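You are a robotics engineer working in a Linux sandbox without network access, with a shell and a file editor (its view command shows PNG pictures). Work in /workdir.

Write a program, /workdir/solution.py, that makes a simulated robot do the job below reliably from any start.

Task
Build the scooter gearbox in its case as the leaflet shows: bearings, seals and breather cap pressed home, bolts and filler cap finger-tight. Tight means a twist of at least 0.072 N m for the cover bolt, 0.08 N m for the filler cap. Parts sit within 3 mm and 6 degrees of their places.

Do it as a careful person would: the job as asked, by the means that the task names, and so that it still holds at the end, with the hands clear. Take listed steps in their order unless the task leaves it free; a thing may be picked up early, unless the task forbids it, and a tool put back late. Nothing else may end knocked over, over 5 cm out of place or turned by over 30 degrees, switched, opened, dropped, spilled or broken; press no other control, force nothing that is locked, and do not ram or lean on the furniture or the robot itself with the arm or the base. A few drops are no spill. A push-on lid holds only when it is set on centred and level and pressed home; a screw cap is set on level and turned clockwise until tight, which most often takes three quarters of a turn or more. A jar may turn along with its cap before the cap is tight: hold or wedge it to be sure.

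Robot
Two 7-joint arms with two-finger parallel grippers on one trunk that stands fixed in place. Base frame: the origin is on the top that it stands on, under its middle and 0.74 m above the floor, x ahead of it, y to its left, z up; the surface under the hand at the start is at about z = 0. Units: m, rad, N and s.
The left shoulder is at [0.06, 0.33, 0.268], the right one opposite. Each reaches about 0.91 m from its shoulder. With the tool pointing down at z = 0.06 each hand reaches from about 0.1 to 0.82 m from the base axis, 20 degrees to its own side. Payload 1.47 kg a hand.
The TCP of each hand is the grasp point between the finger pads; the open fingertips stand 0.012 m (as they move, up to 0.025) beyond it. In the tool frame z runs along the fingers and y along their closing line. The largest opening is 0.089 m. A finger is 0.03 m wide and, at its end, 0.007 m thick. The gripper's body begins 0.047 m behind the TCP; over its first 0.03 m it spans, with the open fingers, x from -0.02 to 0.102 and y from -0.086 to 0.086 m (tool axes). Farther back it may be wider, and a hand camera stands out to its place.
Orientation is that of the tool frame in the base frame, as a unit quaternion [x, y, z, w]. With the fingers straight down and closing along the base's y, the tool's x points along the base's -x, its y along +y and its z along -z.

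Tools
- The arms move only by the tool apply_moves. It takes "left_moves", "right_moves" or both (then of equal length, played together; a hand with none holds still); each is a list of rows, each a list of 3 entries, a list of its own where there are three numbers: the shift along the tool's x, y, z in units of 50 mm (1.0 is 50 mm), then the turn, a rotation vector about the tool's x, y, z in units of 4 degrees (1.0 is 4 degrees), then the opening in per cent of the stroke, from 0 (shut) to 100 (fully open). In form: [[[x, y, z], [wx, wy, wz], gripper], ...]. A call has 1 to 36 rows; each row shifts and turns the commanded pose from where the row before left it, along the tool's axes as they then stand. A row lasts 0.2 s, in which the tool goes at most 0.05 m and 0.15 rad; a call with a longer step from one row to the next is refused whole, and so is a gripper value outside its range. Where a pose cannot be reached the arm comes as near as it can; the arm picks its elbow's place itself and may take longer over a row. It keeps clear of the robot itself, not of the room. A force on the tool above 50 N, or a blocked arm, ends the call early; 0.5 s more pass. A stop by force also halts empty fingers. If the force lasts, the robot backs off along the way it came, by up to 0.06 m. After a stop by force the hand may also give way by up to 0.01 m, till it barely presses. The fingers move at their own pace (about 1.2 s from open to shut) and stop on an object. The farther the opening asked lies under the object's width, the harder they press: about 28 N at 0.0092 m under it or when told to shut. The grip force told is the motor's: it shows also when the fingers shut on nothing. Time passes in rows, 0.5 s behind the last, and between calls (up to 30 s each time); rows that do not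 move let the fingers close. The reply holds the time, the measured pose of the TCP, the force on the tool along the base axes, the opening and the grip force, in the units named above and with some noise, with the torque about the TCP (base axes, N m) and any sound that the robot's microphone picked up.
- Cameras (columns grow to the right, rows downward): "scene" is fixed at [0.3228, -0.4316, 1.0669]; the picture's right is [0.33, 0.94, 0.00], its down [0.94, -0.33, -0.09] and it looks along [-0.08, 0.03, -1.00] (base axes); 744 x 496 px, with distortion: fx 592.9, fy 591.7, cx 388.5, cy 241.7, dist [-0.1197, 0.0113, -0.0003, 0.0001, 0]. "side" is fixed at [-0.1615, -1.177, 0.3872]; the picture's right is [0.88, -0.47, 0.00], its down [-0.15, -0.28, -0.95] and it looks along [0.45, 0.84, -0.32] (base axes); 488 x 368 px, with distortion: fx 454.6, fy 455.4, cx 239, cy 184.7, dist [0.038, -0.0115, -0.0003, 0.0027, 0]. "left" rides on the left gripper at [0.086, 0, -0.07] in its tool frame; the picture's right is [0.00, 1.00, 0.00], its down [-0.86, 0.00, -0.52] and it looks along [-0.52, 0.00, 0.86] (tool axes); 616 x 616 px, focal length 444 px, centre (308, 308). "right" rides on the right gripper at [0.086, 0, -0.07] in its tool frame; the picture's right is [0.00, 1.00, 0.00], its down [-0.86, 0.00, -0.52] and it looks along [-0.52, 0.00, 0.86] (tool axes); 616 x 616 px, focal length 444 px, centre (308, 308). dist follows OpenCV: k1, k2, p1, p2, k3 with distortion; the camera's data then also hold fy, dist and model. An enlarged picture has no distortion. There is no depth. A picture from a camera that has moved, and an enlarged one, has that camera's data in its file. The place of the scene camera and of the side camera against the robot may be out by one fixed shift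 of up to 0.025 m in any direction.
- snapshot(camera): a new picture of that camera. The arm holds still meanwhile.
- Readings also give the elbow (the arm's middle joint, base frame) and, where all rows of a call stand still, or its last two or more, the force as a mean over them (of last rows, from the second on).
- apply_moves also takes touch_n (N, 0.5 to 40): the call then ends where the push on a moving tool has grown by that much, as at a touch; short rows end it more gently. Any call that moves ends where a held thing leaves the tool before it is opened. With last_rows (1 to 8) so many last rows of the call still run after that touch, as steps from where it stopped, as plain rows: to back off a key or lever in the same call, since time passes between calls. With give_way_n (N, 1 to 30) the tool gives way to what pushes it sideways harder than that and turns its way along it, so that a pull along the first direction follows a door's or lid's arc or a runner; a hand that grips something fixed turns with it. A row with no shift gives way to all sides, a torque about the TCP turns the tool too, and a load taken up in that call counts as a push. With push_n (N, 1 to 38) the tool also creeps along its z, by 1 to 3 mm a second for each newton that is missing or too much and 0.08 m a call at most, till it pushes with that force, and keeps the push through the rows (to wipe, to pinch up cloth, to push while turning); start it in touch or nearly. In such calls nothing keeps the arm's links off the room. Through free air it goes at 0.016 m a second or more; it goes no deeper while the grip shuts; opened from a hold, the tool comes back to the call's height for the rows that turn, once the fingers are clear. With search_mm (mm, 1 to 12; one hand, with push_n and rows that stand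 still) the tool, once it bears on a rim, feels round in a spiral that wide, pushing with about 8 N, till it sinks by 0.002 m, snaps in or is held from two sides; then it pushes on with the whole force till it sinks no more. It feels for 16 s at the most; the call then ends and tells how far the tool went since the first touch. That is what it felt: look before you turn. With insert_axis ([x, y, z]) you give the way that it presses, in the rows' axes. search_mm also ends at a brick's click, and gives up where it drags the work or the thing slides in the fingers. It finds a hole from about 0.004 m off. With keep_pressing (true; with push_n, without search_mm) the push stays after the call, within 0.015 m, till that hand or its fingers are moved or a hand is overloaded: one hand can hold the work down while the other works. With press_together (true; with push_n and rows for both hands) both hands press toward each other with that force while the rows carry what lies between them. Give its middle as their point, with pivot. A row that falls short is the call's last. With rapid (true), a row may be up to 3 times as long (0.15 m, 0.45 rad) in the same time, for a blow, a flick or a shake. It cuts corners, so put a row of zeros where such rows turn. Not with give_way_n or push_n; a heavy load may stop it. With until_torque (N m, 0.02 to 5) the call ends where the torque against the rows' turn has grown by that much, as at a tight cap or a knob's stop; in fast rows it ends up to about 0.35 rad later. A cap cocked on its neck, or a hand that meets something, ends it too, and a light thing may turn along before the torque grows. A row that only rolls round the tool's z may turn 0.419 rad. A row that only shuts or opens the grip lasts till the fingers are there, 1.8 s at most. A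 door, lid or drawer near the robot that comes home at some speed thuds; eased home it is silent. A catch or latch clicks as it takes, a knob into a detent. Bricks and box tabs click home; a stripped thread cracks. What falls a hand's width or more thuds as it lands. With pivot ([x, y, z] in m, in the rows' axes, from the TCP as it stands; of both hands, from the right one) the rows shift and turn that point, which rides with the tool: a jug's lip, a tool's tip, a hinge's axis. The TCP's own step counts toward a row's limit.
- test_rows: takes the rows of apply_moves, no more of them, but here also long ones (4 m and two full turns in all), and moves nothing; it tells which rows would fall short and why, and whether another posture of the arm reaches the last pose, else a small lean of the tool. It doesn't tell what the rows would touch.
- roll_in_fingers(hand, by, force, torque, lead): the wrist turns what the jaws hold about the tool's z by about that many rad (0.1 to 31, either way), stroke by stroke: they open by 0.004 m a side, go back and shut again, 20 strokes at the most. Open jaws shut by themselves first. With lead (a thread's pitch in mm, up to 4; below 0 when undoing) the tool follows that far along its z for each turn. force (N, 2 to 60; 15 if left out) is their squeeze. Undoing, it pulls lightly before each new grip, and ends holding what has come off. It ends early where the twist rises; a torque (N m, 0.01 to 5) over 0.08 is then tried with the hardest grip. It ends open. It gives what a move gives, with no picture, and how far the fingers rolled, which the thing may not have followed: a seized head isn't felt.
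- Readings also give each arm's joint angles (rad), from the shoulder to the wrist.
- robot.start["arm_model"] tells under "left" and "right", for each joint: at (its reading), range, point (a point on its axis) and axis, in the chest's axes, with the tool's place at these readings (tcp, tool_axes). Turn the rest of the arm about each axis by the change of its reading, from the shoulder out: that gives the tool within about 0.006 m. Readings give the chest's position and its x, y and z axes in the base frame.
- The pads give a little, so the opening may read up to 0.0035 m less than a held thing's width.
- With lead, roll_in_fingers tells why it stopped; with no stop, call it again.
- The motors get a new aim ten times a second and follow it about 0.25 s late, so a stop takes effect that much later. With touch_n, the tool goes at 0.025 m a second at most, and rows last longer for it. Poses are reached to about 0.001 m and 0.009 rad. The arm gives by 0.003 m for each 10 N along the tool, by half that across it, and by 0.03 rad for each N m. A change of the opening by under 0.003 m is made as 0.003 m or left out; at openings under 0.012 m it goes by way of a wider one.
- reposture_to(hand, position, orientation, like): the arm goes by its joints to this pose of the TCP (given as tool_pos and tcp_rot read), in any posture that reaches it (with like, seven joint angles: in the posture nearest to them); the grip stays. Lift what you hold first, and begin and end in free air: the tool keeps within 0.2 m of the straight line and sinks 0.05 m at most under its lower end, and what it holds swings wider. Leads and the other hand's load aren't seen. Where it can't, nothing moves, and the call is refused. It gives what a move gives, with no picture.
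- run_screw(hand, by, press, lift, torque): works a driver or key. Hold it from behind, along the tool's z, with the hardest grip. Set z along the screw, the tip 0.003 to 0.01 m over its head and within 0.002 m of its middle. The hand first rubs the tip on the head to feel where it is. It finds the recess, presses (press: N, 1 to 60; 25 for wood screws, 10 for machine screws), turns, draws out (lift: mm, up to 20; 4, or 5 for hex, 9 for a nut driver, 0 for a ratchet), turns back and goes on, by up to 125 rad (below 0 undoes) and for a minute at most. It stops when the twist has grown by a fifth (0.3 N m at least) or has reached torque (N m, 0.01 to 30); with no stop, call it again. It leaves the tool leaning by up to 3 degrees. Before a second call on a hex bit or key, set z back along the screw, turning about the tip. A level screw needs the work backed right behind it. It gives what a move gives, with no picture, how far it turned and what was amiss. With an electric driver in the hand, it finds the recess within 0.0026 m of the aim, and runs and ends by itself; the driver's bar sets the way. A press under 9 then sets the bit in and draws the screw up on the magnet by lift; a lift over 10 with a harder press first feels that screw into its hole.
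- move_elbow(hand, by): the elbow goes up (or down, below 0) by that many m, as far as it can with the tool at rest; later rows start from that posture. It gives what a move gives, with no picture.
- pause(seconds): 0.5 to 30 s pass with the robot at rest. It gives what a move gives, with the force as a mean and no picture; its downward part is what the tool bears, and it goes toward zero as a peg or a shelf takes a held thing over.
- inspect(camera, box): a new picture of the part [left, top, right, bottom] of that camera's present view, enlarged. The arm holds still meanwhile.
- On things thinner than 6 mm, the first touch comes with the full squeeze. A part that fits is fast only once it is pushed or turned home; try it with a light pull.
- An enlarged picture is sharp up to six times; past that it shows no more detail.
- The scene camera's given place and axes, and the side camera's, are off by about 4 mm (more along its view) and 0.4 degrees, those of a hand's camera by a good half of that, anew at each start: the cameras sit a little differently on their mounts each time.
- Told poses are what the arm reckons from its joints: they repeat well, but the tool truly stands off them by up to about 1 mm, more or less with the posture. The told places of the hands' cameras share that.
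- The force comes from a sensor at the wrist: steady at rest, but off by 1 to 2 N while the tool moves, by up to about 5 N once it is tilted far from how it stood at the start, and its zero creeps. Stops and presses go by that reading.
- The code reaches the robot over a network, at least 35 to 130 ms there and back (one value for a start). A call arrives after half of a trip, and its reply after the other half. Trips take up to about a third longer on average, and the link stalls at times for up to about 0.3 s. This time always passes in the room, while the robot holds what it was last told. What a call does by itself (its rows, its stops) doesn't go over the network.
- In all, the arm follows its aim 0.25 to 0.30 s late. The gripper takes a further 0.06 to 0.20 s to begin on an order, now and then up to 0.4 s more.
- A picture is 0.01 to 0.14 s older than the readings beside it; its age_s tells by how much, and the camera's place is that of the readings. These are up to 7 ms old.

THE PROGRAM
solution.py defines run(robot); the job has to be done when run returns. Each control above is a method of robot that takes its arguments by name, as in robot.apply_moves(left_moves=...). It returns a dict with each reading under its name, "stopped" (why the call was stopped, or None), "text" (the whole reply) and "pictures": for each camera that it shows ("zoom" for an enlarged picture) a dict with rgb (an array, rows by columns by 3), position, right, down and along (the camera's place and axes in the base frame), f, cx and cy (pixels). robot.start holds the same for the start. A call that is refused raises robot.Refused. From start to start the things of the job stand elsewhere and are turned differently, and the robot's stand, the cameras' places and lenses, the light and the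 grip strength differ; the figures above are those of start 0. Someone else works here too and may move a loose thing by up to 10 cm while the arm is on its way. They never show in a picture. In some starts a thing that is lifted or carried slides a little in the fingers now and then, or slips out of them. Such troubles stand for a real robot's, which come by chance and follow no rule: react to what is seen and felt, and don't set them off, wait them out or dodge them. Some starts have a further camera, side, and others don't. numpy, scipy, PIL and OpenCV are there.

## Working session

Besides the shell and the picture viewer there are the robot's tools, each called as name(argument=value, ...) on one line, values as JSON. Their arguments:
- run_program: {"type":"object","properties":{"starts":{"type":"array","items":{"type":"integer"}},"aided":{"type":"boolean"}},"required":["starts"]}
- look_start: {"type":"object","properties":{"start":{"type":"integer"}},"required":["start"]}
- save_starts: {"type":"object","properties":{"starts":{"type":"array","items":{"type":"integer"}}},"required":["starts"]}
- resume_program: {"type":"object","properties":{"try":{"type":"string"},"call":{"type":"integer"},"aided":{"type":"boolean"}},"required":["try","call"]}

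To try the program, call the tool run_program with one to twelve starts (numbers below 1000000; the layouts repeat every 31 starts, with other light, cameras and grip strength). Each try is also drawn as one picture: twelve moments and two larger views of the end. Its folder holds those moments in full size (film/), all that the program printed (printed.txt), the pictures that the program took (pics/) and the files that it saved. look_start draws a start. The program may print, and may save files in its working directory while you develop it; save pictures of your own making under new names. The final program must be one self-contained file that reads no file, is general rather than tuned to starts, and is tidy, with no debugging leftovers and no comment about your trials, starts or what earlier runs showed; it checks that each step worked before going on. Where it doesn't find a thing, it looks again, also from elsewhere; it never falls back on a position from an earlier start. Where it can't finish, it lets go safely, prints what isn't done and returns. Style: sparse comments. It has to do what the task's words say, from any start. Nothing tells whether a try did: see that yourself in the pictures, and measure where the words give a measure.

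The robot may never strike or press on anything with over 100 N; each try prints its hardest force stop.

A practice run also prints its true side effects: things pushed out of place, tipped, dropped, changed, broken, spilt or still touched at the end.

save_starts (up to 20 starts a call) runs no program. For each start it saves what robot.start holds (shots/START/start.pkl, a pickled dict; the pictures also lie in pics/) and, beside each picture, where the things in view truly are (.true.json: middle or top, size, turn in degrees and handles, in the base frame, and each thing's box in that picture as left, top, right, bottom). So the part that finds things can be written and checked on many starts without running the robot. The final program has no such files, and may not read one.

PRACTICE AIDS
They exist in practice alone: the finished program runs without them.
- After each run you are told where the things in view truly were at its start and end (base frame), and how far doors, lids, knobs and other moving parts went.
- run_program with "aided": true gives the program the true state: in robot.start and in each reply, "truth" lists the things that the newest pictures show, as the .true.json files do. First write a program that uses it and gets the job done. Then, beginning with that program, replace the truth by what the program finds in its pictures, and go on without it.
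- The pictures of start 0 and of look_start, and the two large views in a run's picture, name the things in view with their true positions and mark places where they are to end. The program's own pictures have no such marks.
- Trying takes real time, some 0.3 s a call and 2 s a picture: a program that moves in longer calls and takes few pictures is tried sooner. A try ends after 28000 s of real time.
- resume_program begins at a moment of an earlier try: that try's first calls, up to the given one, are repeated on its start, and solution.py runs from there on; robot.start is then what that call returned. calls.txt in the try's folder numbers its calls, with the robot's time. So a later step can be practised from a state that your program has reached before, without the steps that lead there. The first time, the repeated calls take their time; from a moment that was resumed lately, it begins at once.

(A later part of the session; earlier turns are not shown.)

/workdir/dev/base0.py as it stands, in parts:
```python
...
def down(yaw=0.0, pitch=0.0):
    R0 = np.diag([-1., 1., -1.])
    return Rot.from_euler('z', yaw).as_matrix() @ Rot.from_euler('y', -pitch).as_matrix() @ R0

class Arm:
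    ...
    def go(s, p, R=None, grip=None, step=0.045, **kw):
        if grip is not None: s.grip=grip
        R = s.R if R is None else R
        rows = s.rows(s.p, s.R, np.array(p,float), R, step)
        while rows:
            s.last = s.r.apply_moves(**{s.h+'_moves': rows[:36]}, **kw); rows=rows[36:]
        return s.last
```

View /workdir/runs/003_start0/pics/002_right.png

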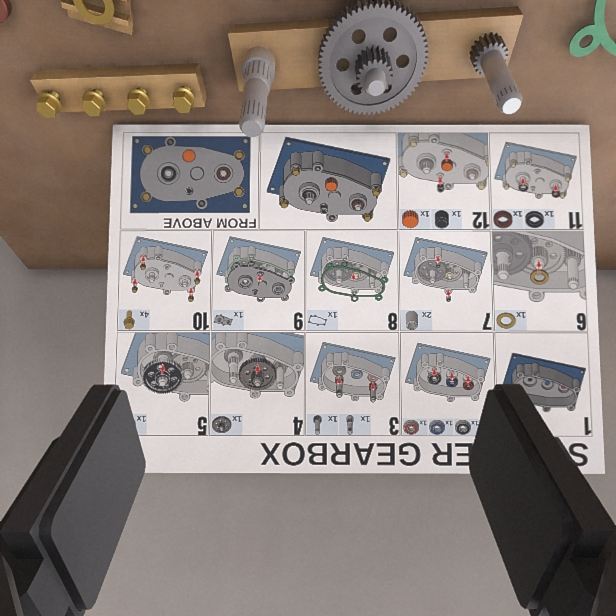

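View /workdir/runs/003_start0/film.png

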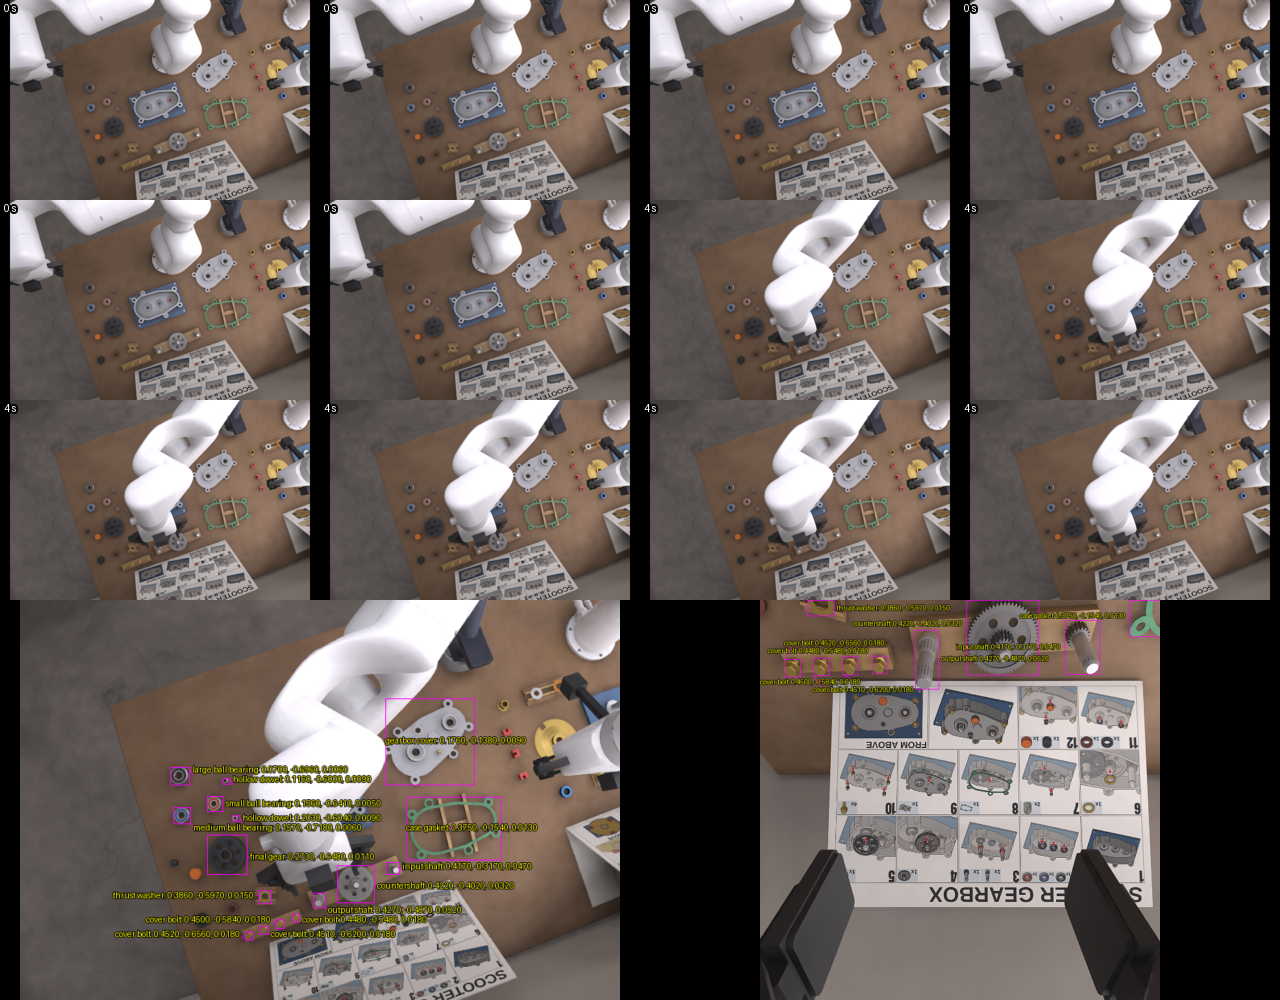

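```bash
cd /workdir; python3 -c "
import cv2, numpy as np
S=616/180
W=int(500*S)+2
out=np.zeros((W,W,3),np.uint8)
k=3
for j in range(3):
    for i in range(3):
        im=cv2.imread(f'runs/003_start0/pics/{k:03d}_zoom.png');k+=1
        x=int(i*160*S);y=int(j*160*S)
        out[y:y+616,x:x+616]=im
out=out[::-1,::-1]
cv2.imwrite('pics/leaf.png',out[200:1450])
"
```

```text
(no output)
```

View /workdir/pics/leaf.png

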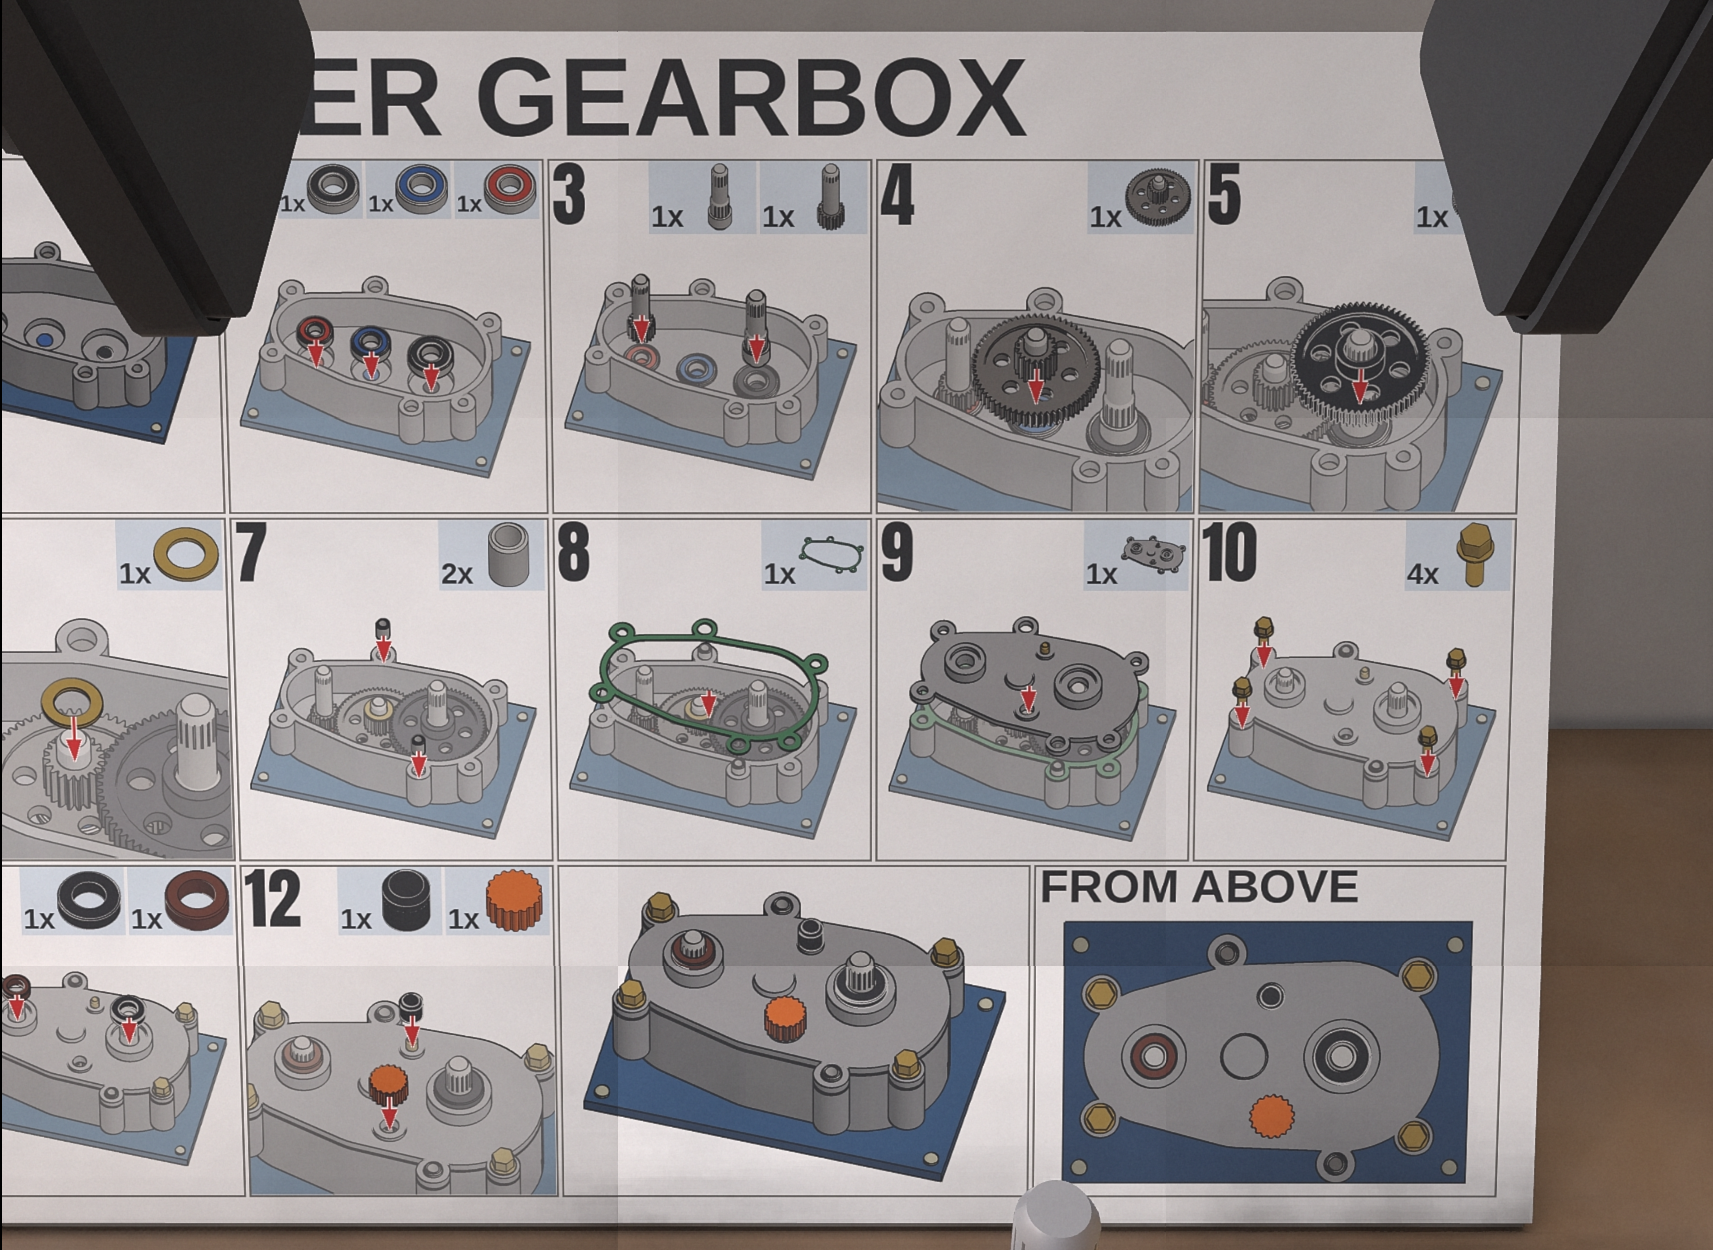

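```bash
cd /workdir; cat >> dev/base0.py <<'EOF'

CAM_P = np.array([0.086,0,-0.07]); CAM_A=np.array([-0.5193,0,0.8546]); CAM_D=np.array([-0.8546,0,-0.5193])
def proj(c, P):
    d = np.asarray(P,float)-c['position']
    return np.stack([c['cx']+c['f']*(d@c['right'])/(d@c['along']), c['cy']+c['f']*(d@c['down'])/(d@c['along'])],-1)
def aim(a, P, dist, yaw=0, pitch=0, off=-0.2):
    R = down(yaw, pitch)
    ray = R@(CAM_A+off*CAM_D); ray/=np.linalg.norm(ray)
    p = np.array(P)-ray*dist-R@CAM_P
    a.go(p,R)
    return p
def zoom(a, P, size, name):
    c = dict(position=a.p+a.R@CAM_P, right=a.R[:,1], down=a.R@CAM_D, along=a.R@CAM_A, f=443.6,cx=308,cy=308)
    u,v = proj(c,P); h = max(52, 443.6*size/2/((np.array(P)-c['position'])@c['along']))
    u=np.clip(u,h,616-h); v=np.clip(v,h,616-h)
    r=a.r.inspect(camera=a.h, box=[int(u-h),int(v-h),int(u-h)+int(2*h),int(v-h)+int(2*h)])
    z=r['pictures']['zoom']
    cv2.imwrite(name+'.png', z['rgb'][:,:,::-1])
    pickle.dump(dict(cam={k:v for k,v in z.items() if k!='rgb'}, p=a.p,R=a.R), open(name+'.pkl','wb'))
    return z
EOF
cat dev/base0.py > solution.py; cat >> solution.py <<'EOF'

def run(robot):
    a = Arm(robot)
    D=np.radians
    items=dict(big=([0.07,-0.696,0.006],0.05), med=([0.157,-0.718,0.006],0.05), small=([0.156,-0.641,0.005],0.05), dowel=([0.203,-0.604,0.009],0.04),
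      gear=([0.273,-0.648,0.011],0.1), washer=([0.386,-0.597,0.012],0.06), bolt=([0.45,-0.584,0.02],0.06),
      breather=([0.255,-0.762,0.008],0.06), filler=([0.293,-0.725,0.008],0.06), seal1=([0.39,-0.748,0.004],0.06), seal2=([0.39,-0.675,0.004],0.06),
      outs=([0.427,-0.487,0.05],0.1), counter=([0.422,-0.402,0.032],0.1), ins=([0.417,-0.317,0.047],0.1), gasket=([0.375,-0.154,0.013],0.22), cover=([0.176,-0.138,0.009],0.22), case=([0.25,-0.42,0.04],0.24))
    for n,(P,sz) in items.items():
        aim(a,P,0.33,0,D(-10) if P[0]>0.2 and n not in('case',) else 0)
        print(n,a.p,a.last['stopped'])
        zoom(a,P,sz,'t_'+n)
EOF
```

```text
(no output)
```

run_program(starts=[0])

```text
start 0: the program ran to its end; ended at 29 s after 34 calls; force stops 0; side effects: none; picture: runs/004_start0/film.png
truly, at the start (base frame, m): input shaft middle [0.417, -0.317, 0.047], turned -87.0 degrees; countershaft middle [0.422, -0.402, 0.032], turned -87.0 degrees; output shaft middle [0.427, -0.487, 0.052], turned -87.0 degrees; final gear middle [0.273, -0.648, 0.011], turned -94.0 degrees; thrust washer middle [0.386, -0.597, 0.015], turned -106.0 degrees; hollow dowel middle [0.116, -0.6, 0.009], turned -68.0 degrees; hollow dowel middle [0.203, -0.604, 0.009], turned -57.0 degrees; case gasket middle [0.375, -0.154, 0.013], turned -97.0 degrees; gearbox cover middle [0.176, -0.138, 0.009], turned -68.0 degrees; small ball bearing middle [0.156, -0.641, 0.005], turned -98.0 degrees; medium ball bearing middle [0.157, -0.718, 0.006], turned -82.0 degrees; large ball bearing middle [0.07, -0.696, 0.006], turned -77.0 degrees; cover bolt middle [0.448, -0.548, 0.018], turned -88.0 degrees; cover bolt middle [0.45, -0.584, 0.018], turned -88.0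 degrees; cover bolt middle [0.451, -0.62, 0.018], turned -88.0 degrees; cover bolt middle [0.452, -0.656, 0.018], turned -88.0 degrees
truly, at the end (base frame, m): input shaft middle [0.417, -0.317, 0.047], turned -87.0 degrees; countershaft middle [0.422, -0.402, 0.032], turned -87.0 degrees; output shaft middle [0.427, -0.487, 0.052], turned -87.0 degrees; final gear middle [0.273, -0.648, 0.011], turned -94.0 degrees; thrust washer middle [0.386, -0.597, 0.015], turned -106.0 degrees; hollow dowel middle [0.116, -0.6, 0.009], turned -68.0 degrees; hollow dowel middle [0.203, -0.604, 0.009], turned -57.0 degrees; case gasket middle [0.375, -0.154, 0.013], turned -97.0 degrees; gearbox cover middle [0.176, -0.138, 0.009], turned -68.0 degrees; small ball bearing middle [0.156, -0.641, 0.005], turned -98.0 degrees; medium ball bearing middle [0.157, -0.718, 0.006], turned -82.0 degrees; large ball bearing middle [0.07, -0.696, 0.006], turned -77.0 degrees; cover bolt middle [0.448, -0.548, 0.018], turned -88.0 degrees; cover bolt middle [0.45, -0.584, 0.018], turned -88.0 degrees; cover bolt middle [0.451, -0.62, 0.018], turned -88.0 degrees; cover bolt middle [0.452, -0.656, 0.018], turned -88.0 degrees
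big [ 0.0427 -0.6957  0.2463] None
med [ 0.1312 -0.7181  0.2467] None
small [ 0.129  -0.6411  0.2435] None
dowel [ 0.2183 -0.6041  0.2508] None
gear [ 0.2876 -0.6479  0.253 ] None
washer [ 0.4007 -0.5971  0.2533] None
bolt [ 0.466  -0.584   0.2613] None
breather [ 0.271  -0.7611  0.247 ] None
filler [ 0.307  -0.7253  0.2493] None
seal1 [ 0.4057 -0.7481  0.2444] None
seal2 [ 0.4053 -0.6752  0.2455] None
outs [ 0.4426 -0.4869  0.2918] None
counter [ 0.4368 -0.4021  0.2729] None
ins [ 0.433  -0.3176  0.2886] None
gasket [ 0.3907 -0.1539  0.2549] None
cover [ 0.3706 -0.1527  0.255 ] None
case [ 0.2235 -0.4195  0.2783] None
```

```bash
cd /workdir; ls runs/004_start0; cat > dev/mont.py <<'EOF'
import sys, cv2, numpy as np, os
out=sys.argv[1]; cols=int(sys.argv[2]); sz=int(sys.argv[3]); fs=sys.argv[4:]
ims=[]
for f in fs:
    im=cv2.imread(f); h,w=im.shape[:2]; s=sz/max(h,w); im=cv2.resize(im,(int(w*s),int(h*s)),interpolation=cv2.INTER_AREA)
    c=np.zeros((sz,sz,3),np.uint8); c[:im.shape[0],:im.shape[1]]=im
    cv2.putText(c,os.path.basename(f)[:-4],(5,18),0,0.55,(0,255,255),1); ims.append(c)
while len(ims)%cols: ims.append(ims[0]*0)
cv2.imwrite(out,np.vstack([np.hstack(ims[i:i+cols]) for i in range(0,len(ims),cols)]))
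EOF
cd runs/004_start0; python3 ../../dev/mont.py ../../pics/a.jpg 4 450 t_{big,med,small,dowel,gear,washer,bolt,breather,filler,seal1,seal2,outs,counter,ins,gasket,case}.png
```

```text
calls.txt
film
film.png
pics
printed.txt
solution.py
t_big.pkl
t_big.png
t_bolt.pkl
t_bolt.png
t_breather.pkl
t_breather.png
t_case.pkl
t_case.png
t_counter.pkl
t_counter.png
t_cover.pkl
t_cover.png
t_dowel.pkl
t_dowel.png
t_filler.pkl
t_filler.png
t_gasket.pkl
t_gasket.png
t_gear.pkl
t_gear.png
t_ins.pkl
t_ins.png
t_med.pkl
t_med.png
t_outs.pkl
t_outs.png
t_seal1.pkl
t_seal1.png
t_seal2.pkl
t_seal2.png
t_small.pkl
t_small.png
t_washer.pkl
t_washer.png
```

View /workdir/pics/a.jpg

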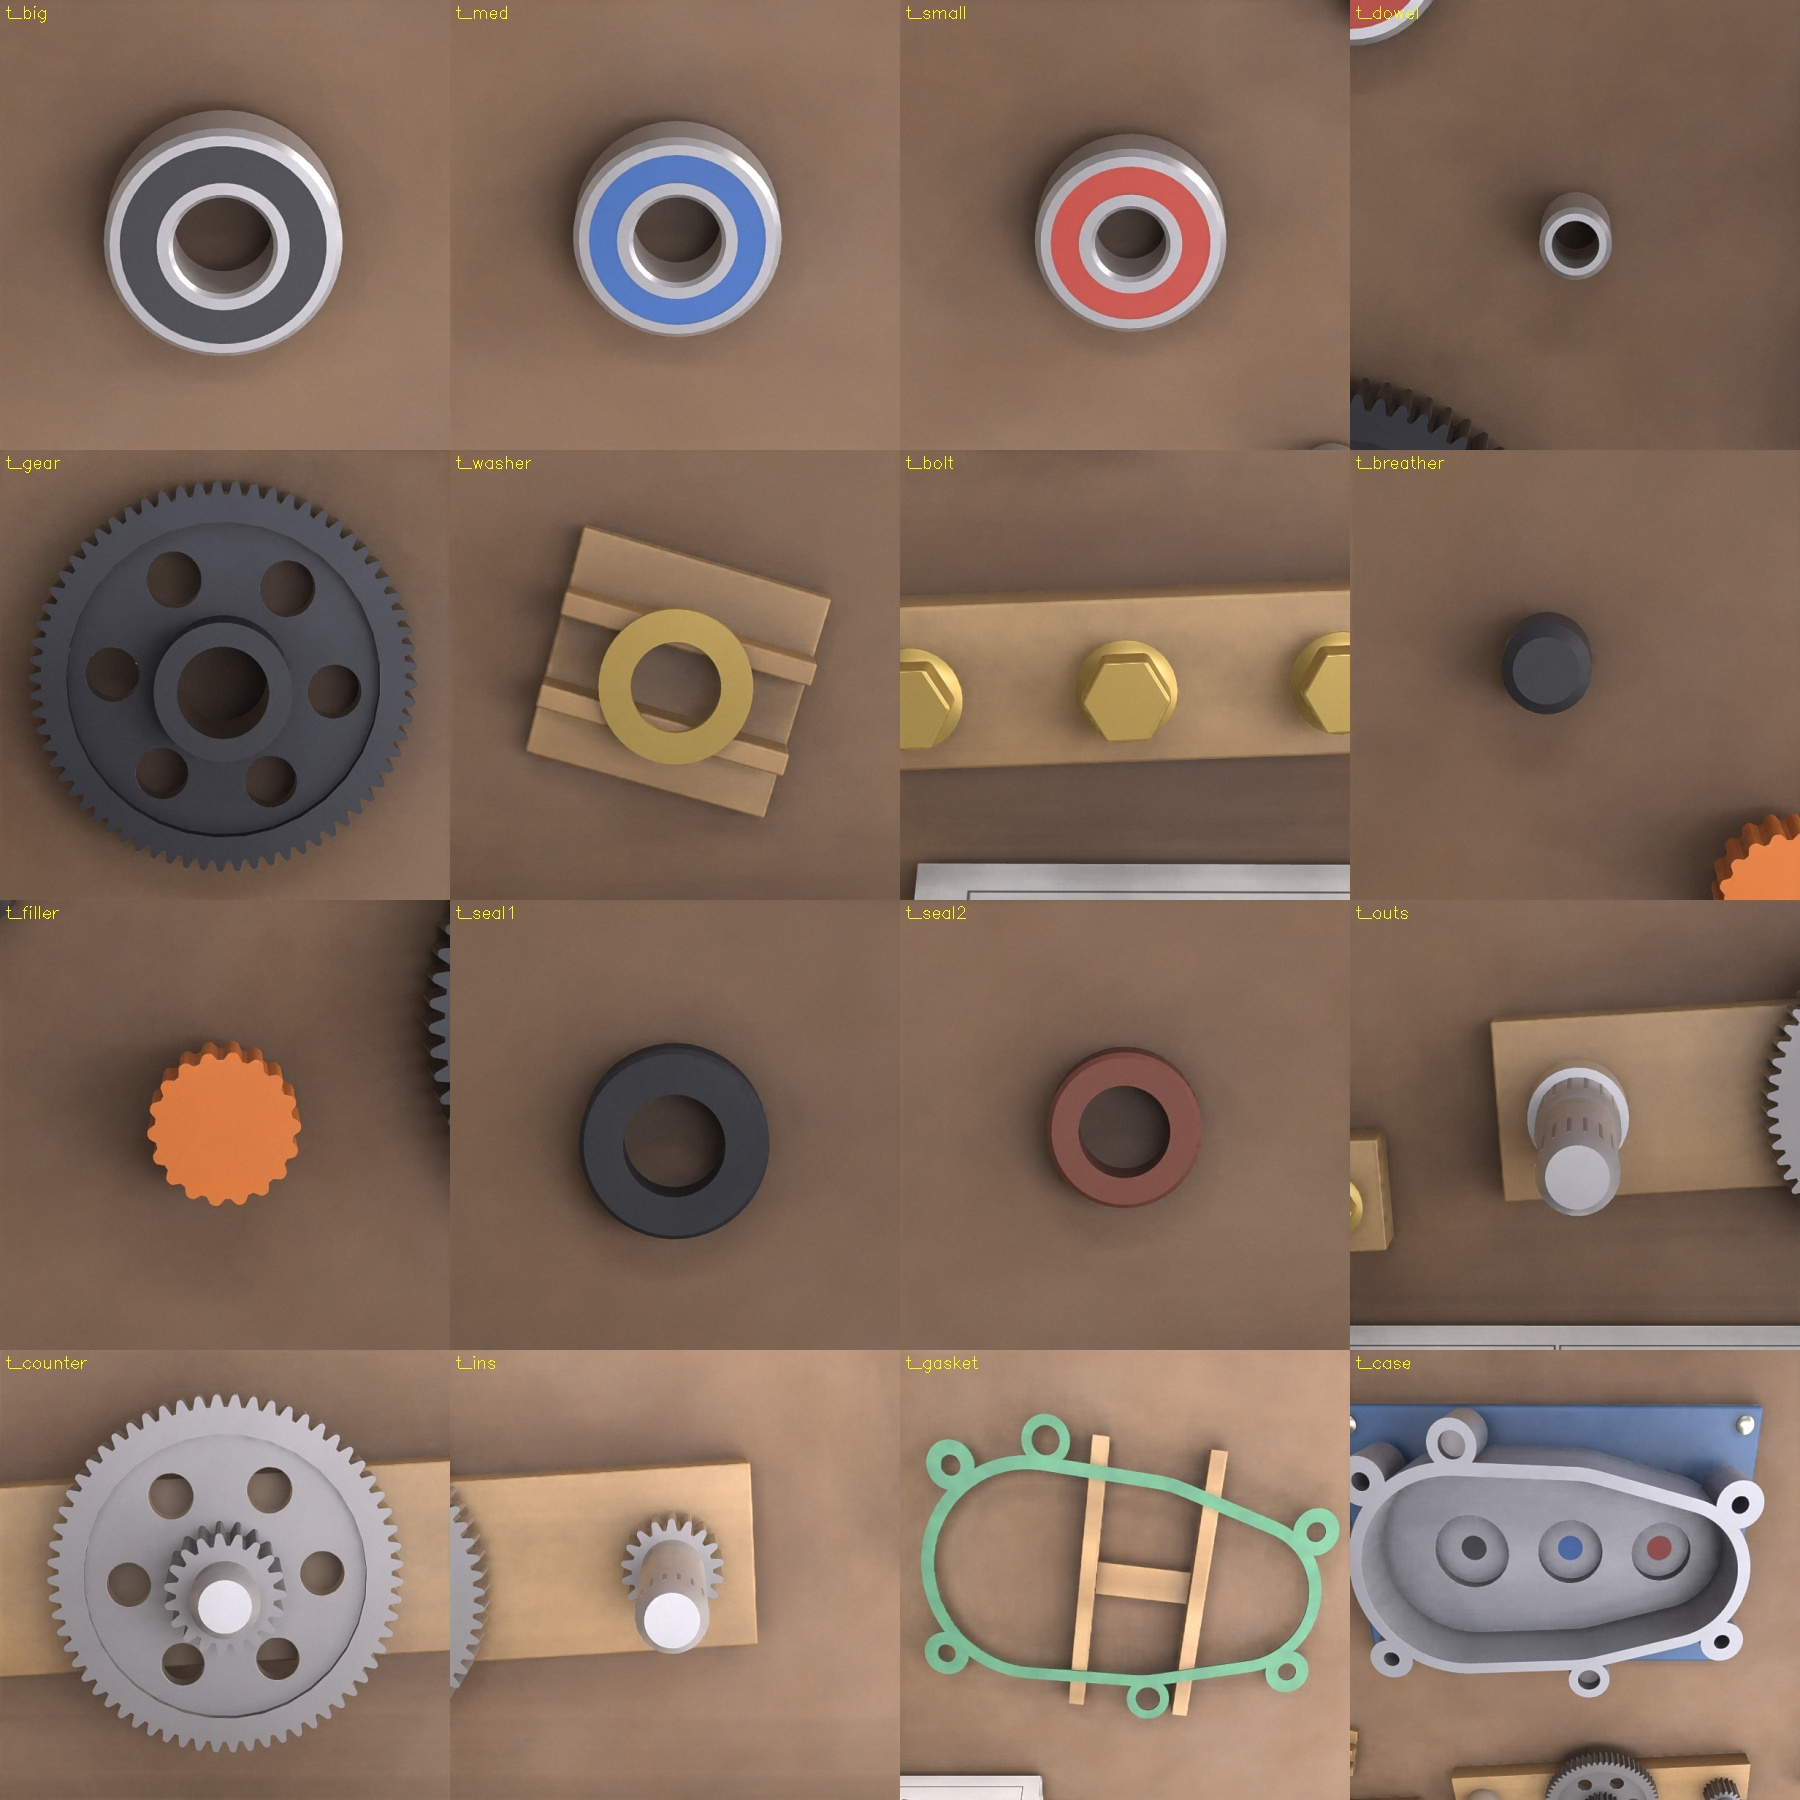

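```bash
cd /workdir; cat dev/base0.py > solution.py; cat >> solution.py <<'EOF'

def show(r,tag):
    print(tag, r['t'], r['right_tool_pos'], r['right_tcp_rot'], r['right_force'], r['right_torque'], r['right_opening'], r['right_grip_force'], r['stopped'], r.get("right joints allow a turn about the tool's z of"), r['right_joint angles'])
def run(robot):
    a = Arm(robot)
    D=np.radians
    Z=lambda g:[[0,0,0],[0,0,0],g]
    show(robot.start,'start')
    r=a.go([0.08,-0.55,0.15], down(0)); show(r,'go')
    r=robot.pause(seconds=1); show(r,'pause')
    r=robot.apply_moves(right_moves=[Z(100)]); show(r,'zero')
    r=robot.apply_moves(right_moves=[Z(100)]*3); show(r,'zero3')
    for i in range(3):
        r=robot.apply_moves(right_moves=[[[0,0,0.9],[0,0,0],100]]); show(r,'down45')
        r=robot.apply_moves(right_moves=[[[0,0,-0.9],[0,0,0],100]]); show(r,'up45')
    for i in range(4):
        r=robot.apply_moves(right_moves=[[[0.004,0,0],[0,0,0],100]]); show(r,'x0.2')
    a.last=r
    r=a.go([0.02,-0.57,0.15], down(D(90))); show(r,'go')
    for g in (100,80,60,45,30,15,0):
        a.go([0.02,-0.57,0.04], down(D(90)),grip=g)
        r=robot.apply_moves(right_moves=[Z(g)]*4); show(r,'g')
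        r=robot.apply_moves(right_moves=[[[0,0,0.01],[0,0,0],g]]*20+[[[0,0,0.04],[0,0,0],g]]*16, touch_n=3); show(r,'touch')
        if g==100: print(r['text'])
        r=robot.pause(seconds=0.6); show(r,'pause'); a.last=r
        r=robot.apply_moves(right_moves=[[[0,0,0.02],[0,0,0],g]]); show(r,'1mm')
        r=robot.apply_moves(right_moves=[[[0,0,0.02],[0,0,0],g]]); show(r,'1mm')
        a.last=r
        robot.snapshot(camera='right')
    a.go([0.02,-0.57,0.15])
    robot.snapshot(camera='side')
EOF
```

```text
(no output)
```

run_program(starts=[0])

```text
start 0: the program ran to its end; ended at 98 s after 66 calls; force stops 0; side effects: none; picture: runs/005_start0/film.png
truly, at the start (base frame, m): input shaft middle [0.417, -0.317, 0.047], turned -87.0 degrees; countershaft middle [0.422, -0.402, 0.032], turned -87.0 degrees; output shaft middle [0.427, -0.487, 0.052], turned -87.0 degrees; final gear middle [0.273, -0.648, 0.011], turned -94.0 degrees; thrust washer middle [0.386, -0.597, 0.015], turned -106.0 degrees; hollow dowel middle [0.116, -0.6, 0.009], turned -68.0 degrees; hollow dowel middle [0.203, -0.604, 0.009], turned -57.0 degrees; case gasket middle [0.375, -0.154, 0.013], turned -97.0 degrees; gearbox cover middle [0.176, -0.138, 0.009], turned -68.0 degrees; small ball bearing middle [0.156, -0.641, 0.005], turned -98.0 degrees; medium ball bearing middle [0.157, -0.718, 0.006], turned -82.0 degrees; large ball bearing middle [0.07, -0.696, 0.006], turned -77.0 degrees; cover bolt middle [0.448, -0.548, 0.018], turned -88.0 degrees; cover bolt middle [0.45, -0.584, 0.018], turned -88.0 degrees; cover bolt middle [0.451, -0.62, 0.018], turned -88.0 degrees; cover bolt middle [0.452, -0.656, 0.018], turned -88.0 degrees
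truly, at the end (base frame, m): input shaft middle [0.417, -0.317, 0.047], turned -87.0 degrees; countershaft middle [0.422, -0.402, 0.032], turned -87.0 degrees; output shaft middle [0.427, -0.487, 0.052], turned -87.0 degrees; final gear middle [0.273, -0.648, 0.011], turned -94.0 degrees; thrust washer middle [0.386, -0.597, 0.015], turned -106.0 degrees; hollow dowel middle [0.116, -0.6, 0.009], turned -68.0 degrees; hollow dowel middle [0.203, -0.604, 0.009], turned -57.0 degrees; case gasket middle [0.375, -0.154, 0.013], turned -97.0 degrees; gearbox cover middle [0.176, -0.138, 0.009], turned -68.0 degrees; small ball bearing middle [0.156, -0.641, 0.005], turned -98.0 degrees; medium ball bearing middle [0.157, -0.718, 0.006], turned -82.0 degrees; large ball bearing middle [0.07, -0.696, 0.006], turned -77.0 degrees; cover bolt middle [0.448, -0.548, 0.018], turned -88.0 degrees; cover bolt middle [0.45, -0.584, 0.018], turned -88.0 degrees; cover bolt middle [0.451, -0.62, 0.018], turned -88.0 degrees; cover bolt middle [0.452, -0.656, 0.018], turned -88.0 degrees
5701, 0.025] [-0.706, 0.708, -0.001, -0.003] [-0.2, 0.5, 3.1] [0.11, -0.06, 0.0] 0.0267 0.1 None [3.491, -3.665] [-1.218, -0.314, -0.688, 3.03, -0.524, 0.403, 0.18]
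1mm 74.5 [0.0197, -0.5702, 0.0249] [-0.706, 0.708, -0.001, -0.002] [0.0, 2.0, 6.7] [0.18, -0.05, 0.02] 0.0267 0.4 None [3.491, -3.665] [-1.215, -0.312, -0.688, 3.028, -0.52, 0.405, 0.178]
g 77.4 [0.0199, -0.57, 0.0382] [-0.707, 0.708, 0.0, 0.0] [-0.3, -0.2, 0.0] [0.03, -0.04, -0.02] 0.0129 0.1 None [3.491, -3.665] [-1.234, -0.396, -0.665, 3.021, -0.525, 0.496, 0.183]
touch 82.7 [0.0203, -0.5704, 0.0248] [-0.707, 0.708, 0.0, 0.0] [0.2, -0.4, 0.9] [0.03, -0.04, -0.01] 0.0129 0.0 stopped in row 24 (right hand): the force on the tool changed by as much as was asked; the commanded pose now lies on the row's line, as far along as the tool got [3.491, -3.665] [-1.21, -0.311, -0.689, 3.025, -0.513, 0.408, 0.176]
pause 83.9 [0.0203, -0.5703, 0.0248] [-0.707, 0.708, 0.0, 0.0] [-0.1, -0.7, 0.3] [0.09, -0.02, -0.01] 0.0129 0.1 None None [-1.21, -0.311, -0.689, 3.025, -0.515, 0.408, 0.176]
1mm 84.8 [0.0203, -0.5703, 0.0248] [-0.707, 0.708, 0.001, 0.001] [0.3, 0.6, 3.6] [0.12, 0.01, 0.0] 0.0129 0.0 None [3.491, -3.665] [-1.208, -0.311, -0.689, 3.023, -0.513, 0.41, 0.176]
1mm 85.6 [0.0203, -0.5703, 0.0248] [-0.707, 0.708, 0.001, 0.001] [-0.1, 2.4, 7.2] [0.13, -0.06, -0.01] 0.0129 0.0 None [3.491, -3.665] [-1.208, -0.311, -0.689, 3.023, -0.511, 0.41, 0.176]
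g 88.7 [0.0196, -0.5691, 0.0378] [-0.707, 0.707, -0.003, -0.002] [-0.2, -0.3, -0.1] [0.03, -0.04, -0.01] 0.0 23.0 None [3.491, -3.665] [-1.243, -0.401, -0.667, 3.028, -0.534, 0.489, 0.182]
touch 94.0 [0.0202, -0.5695, 0.0241] [0.707, -0.707, 0.002, 0.002] [0.0, 0.3, 0.6] [-0.01, 0.01, 0.0] 0.0 22.8 stopped in row 24 (right hand): the force on the tool changed by as much as was asked; the commanded pose now lies on the row's line, as far along as the tool got [3.491, -3.665] [-1.216, -0.311, -0.691, 3.03, -0.522, 0.398, 0.175]
pause 95.2 [0.0202, -0.5695, 0.0241] [0.707, -0.707, 0.003, 0.002] [0.2, 0.0, 0.4] [0.01, 0.01, 0.0] 0.0 22.6 None None [-1.216, -0.312, -0.691, 3.032, -0.522, 0.396, 0.175]
1mm 96.1 [0.0202, -0.5695, 0.0241] [-0.707, 0.707, -0.003, -0.001] [0.3, 1.1, 3.6] [0.08, 0.03, 0.0] 0.0 22.4 None [3.491, -3.665] [-1.215, -0.311, -0.691, 3.03, -0.52, 0.398, 0.175]
1mm 96.9 [0.0202, -0.5696, 0.024] [-0.706, 0.708, -0.002, -0.001] [0.1, 2.1, 7.1] [0.18, -0.03, 0.01] 0.0 22.6 None [3.491, -3.665] [-1.213, -0.309, -0.693, 3.028, -0.518, 0.4, 0.173]
```

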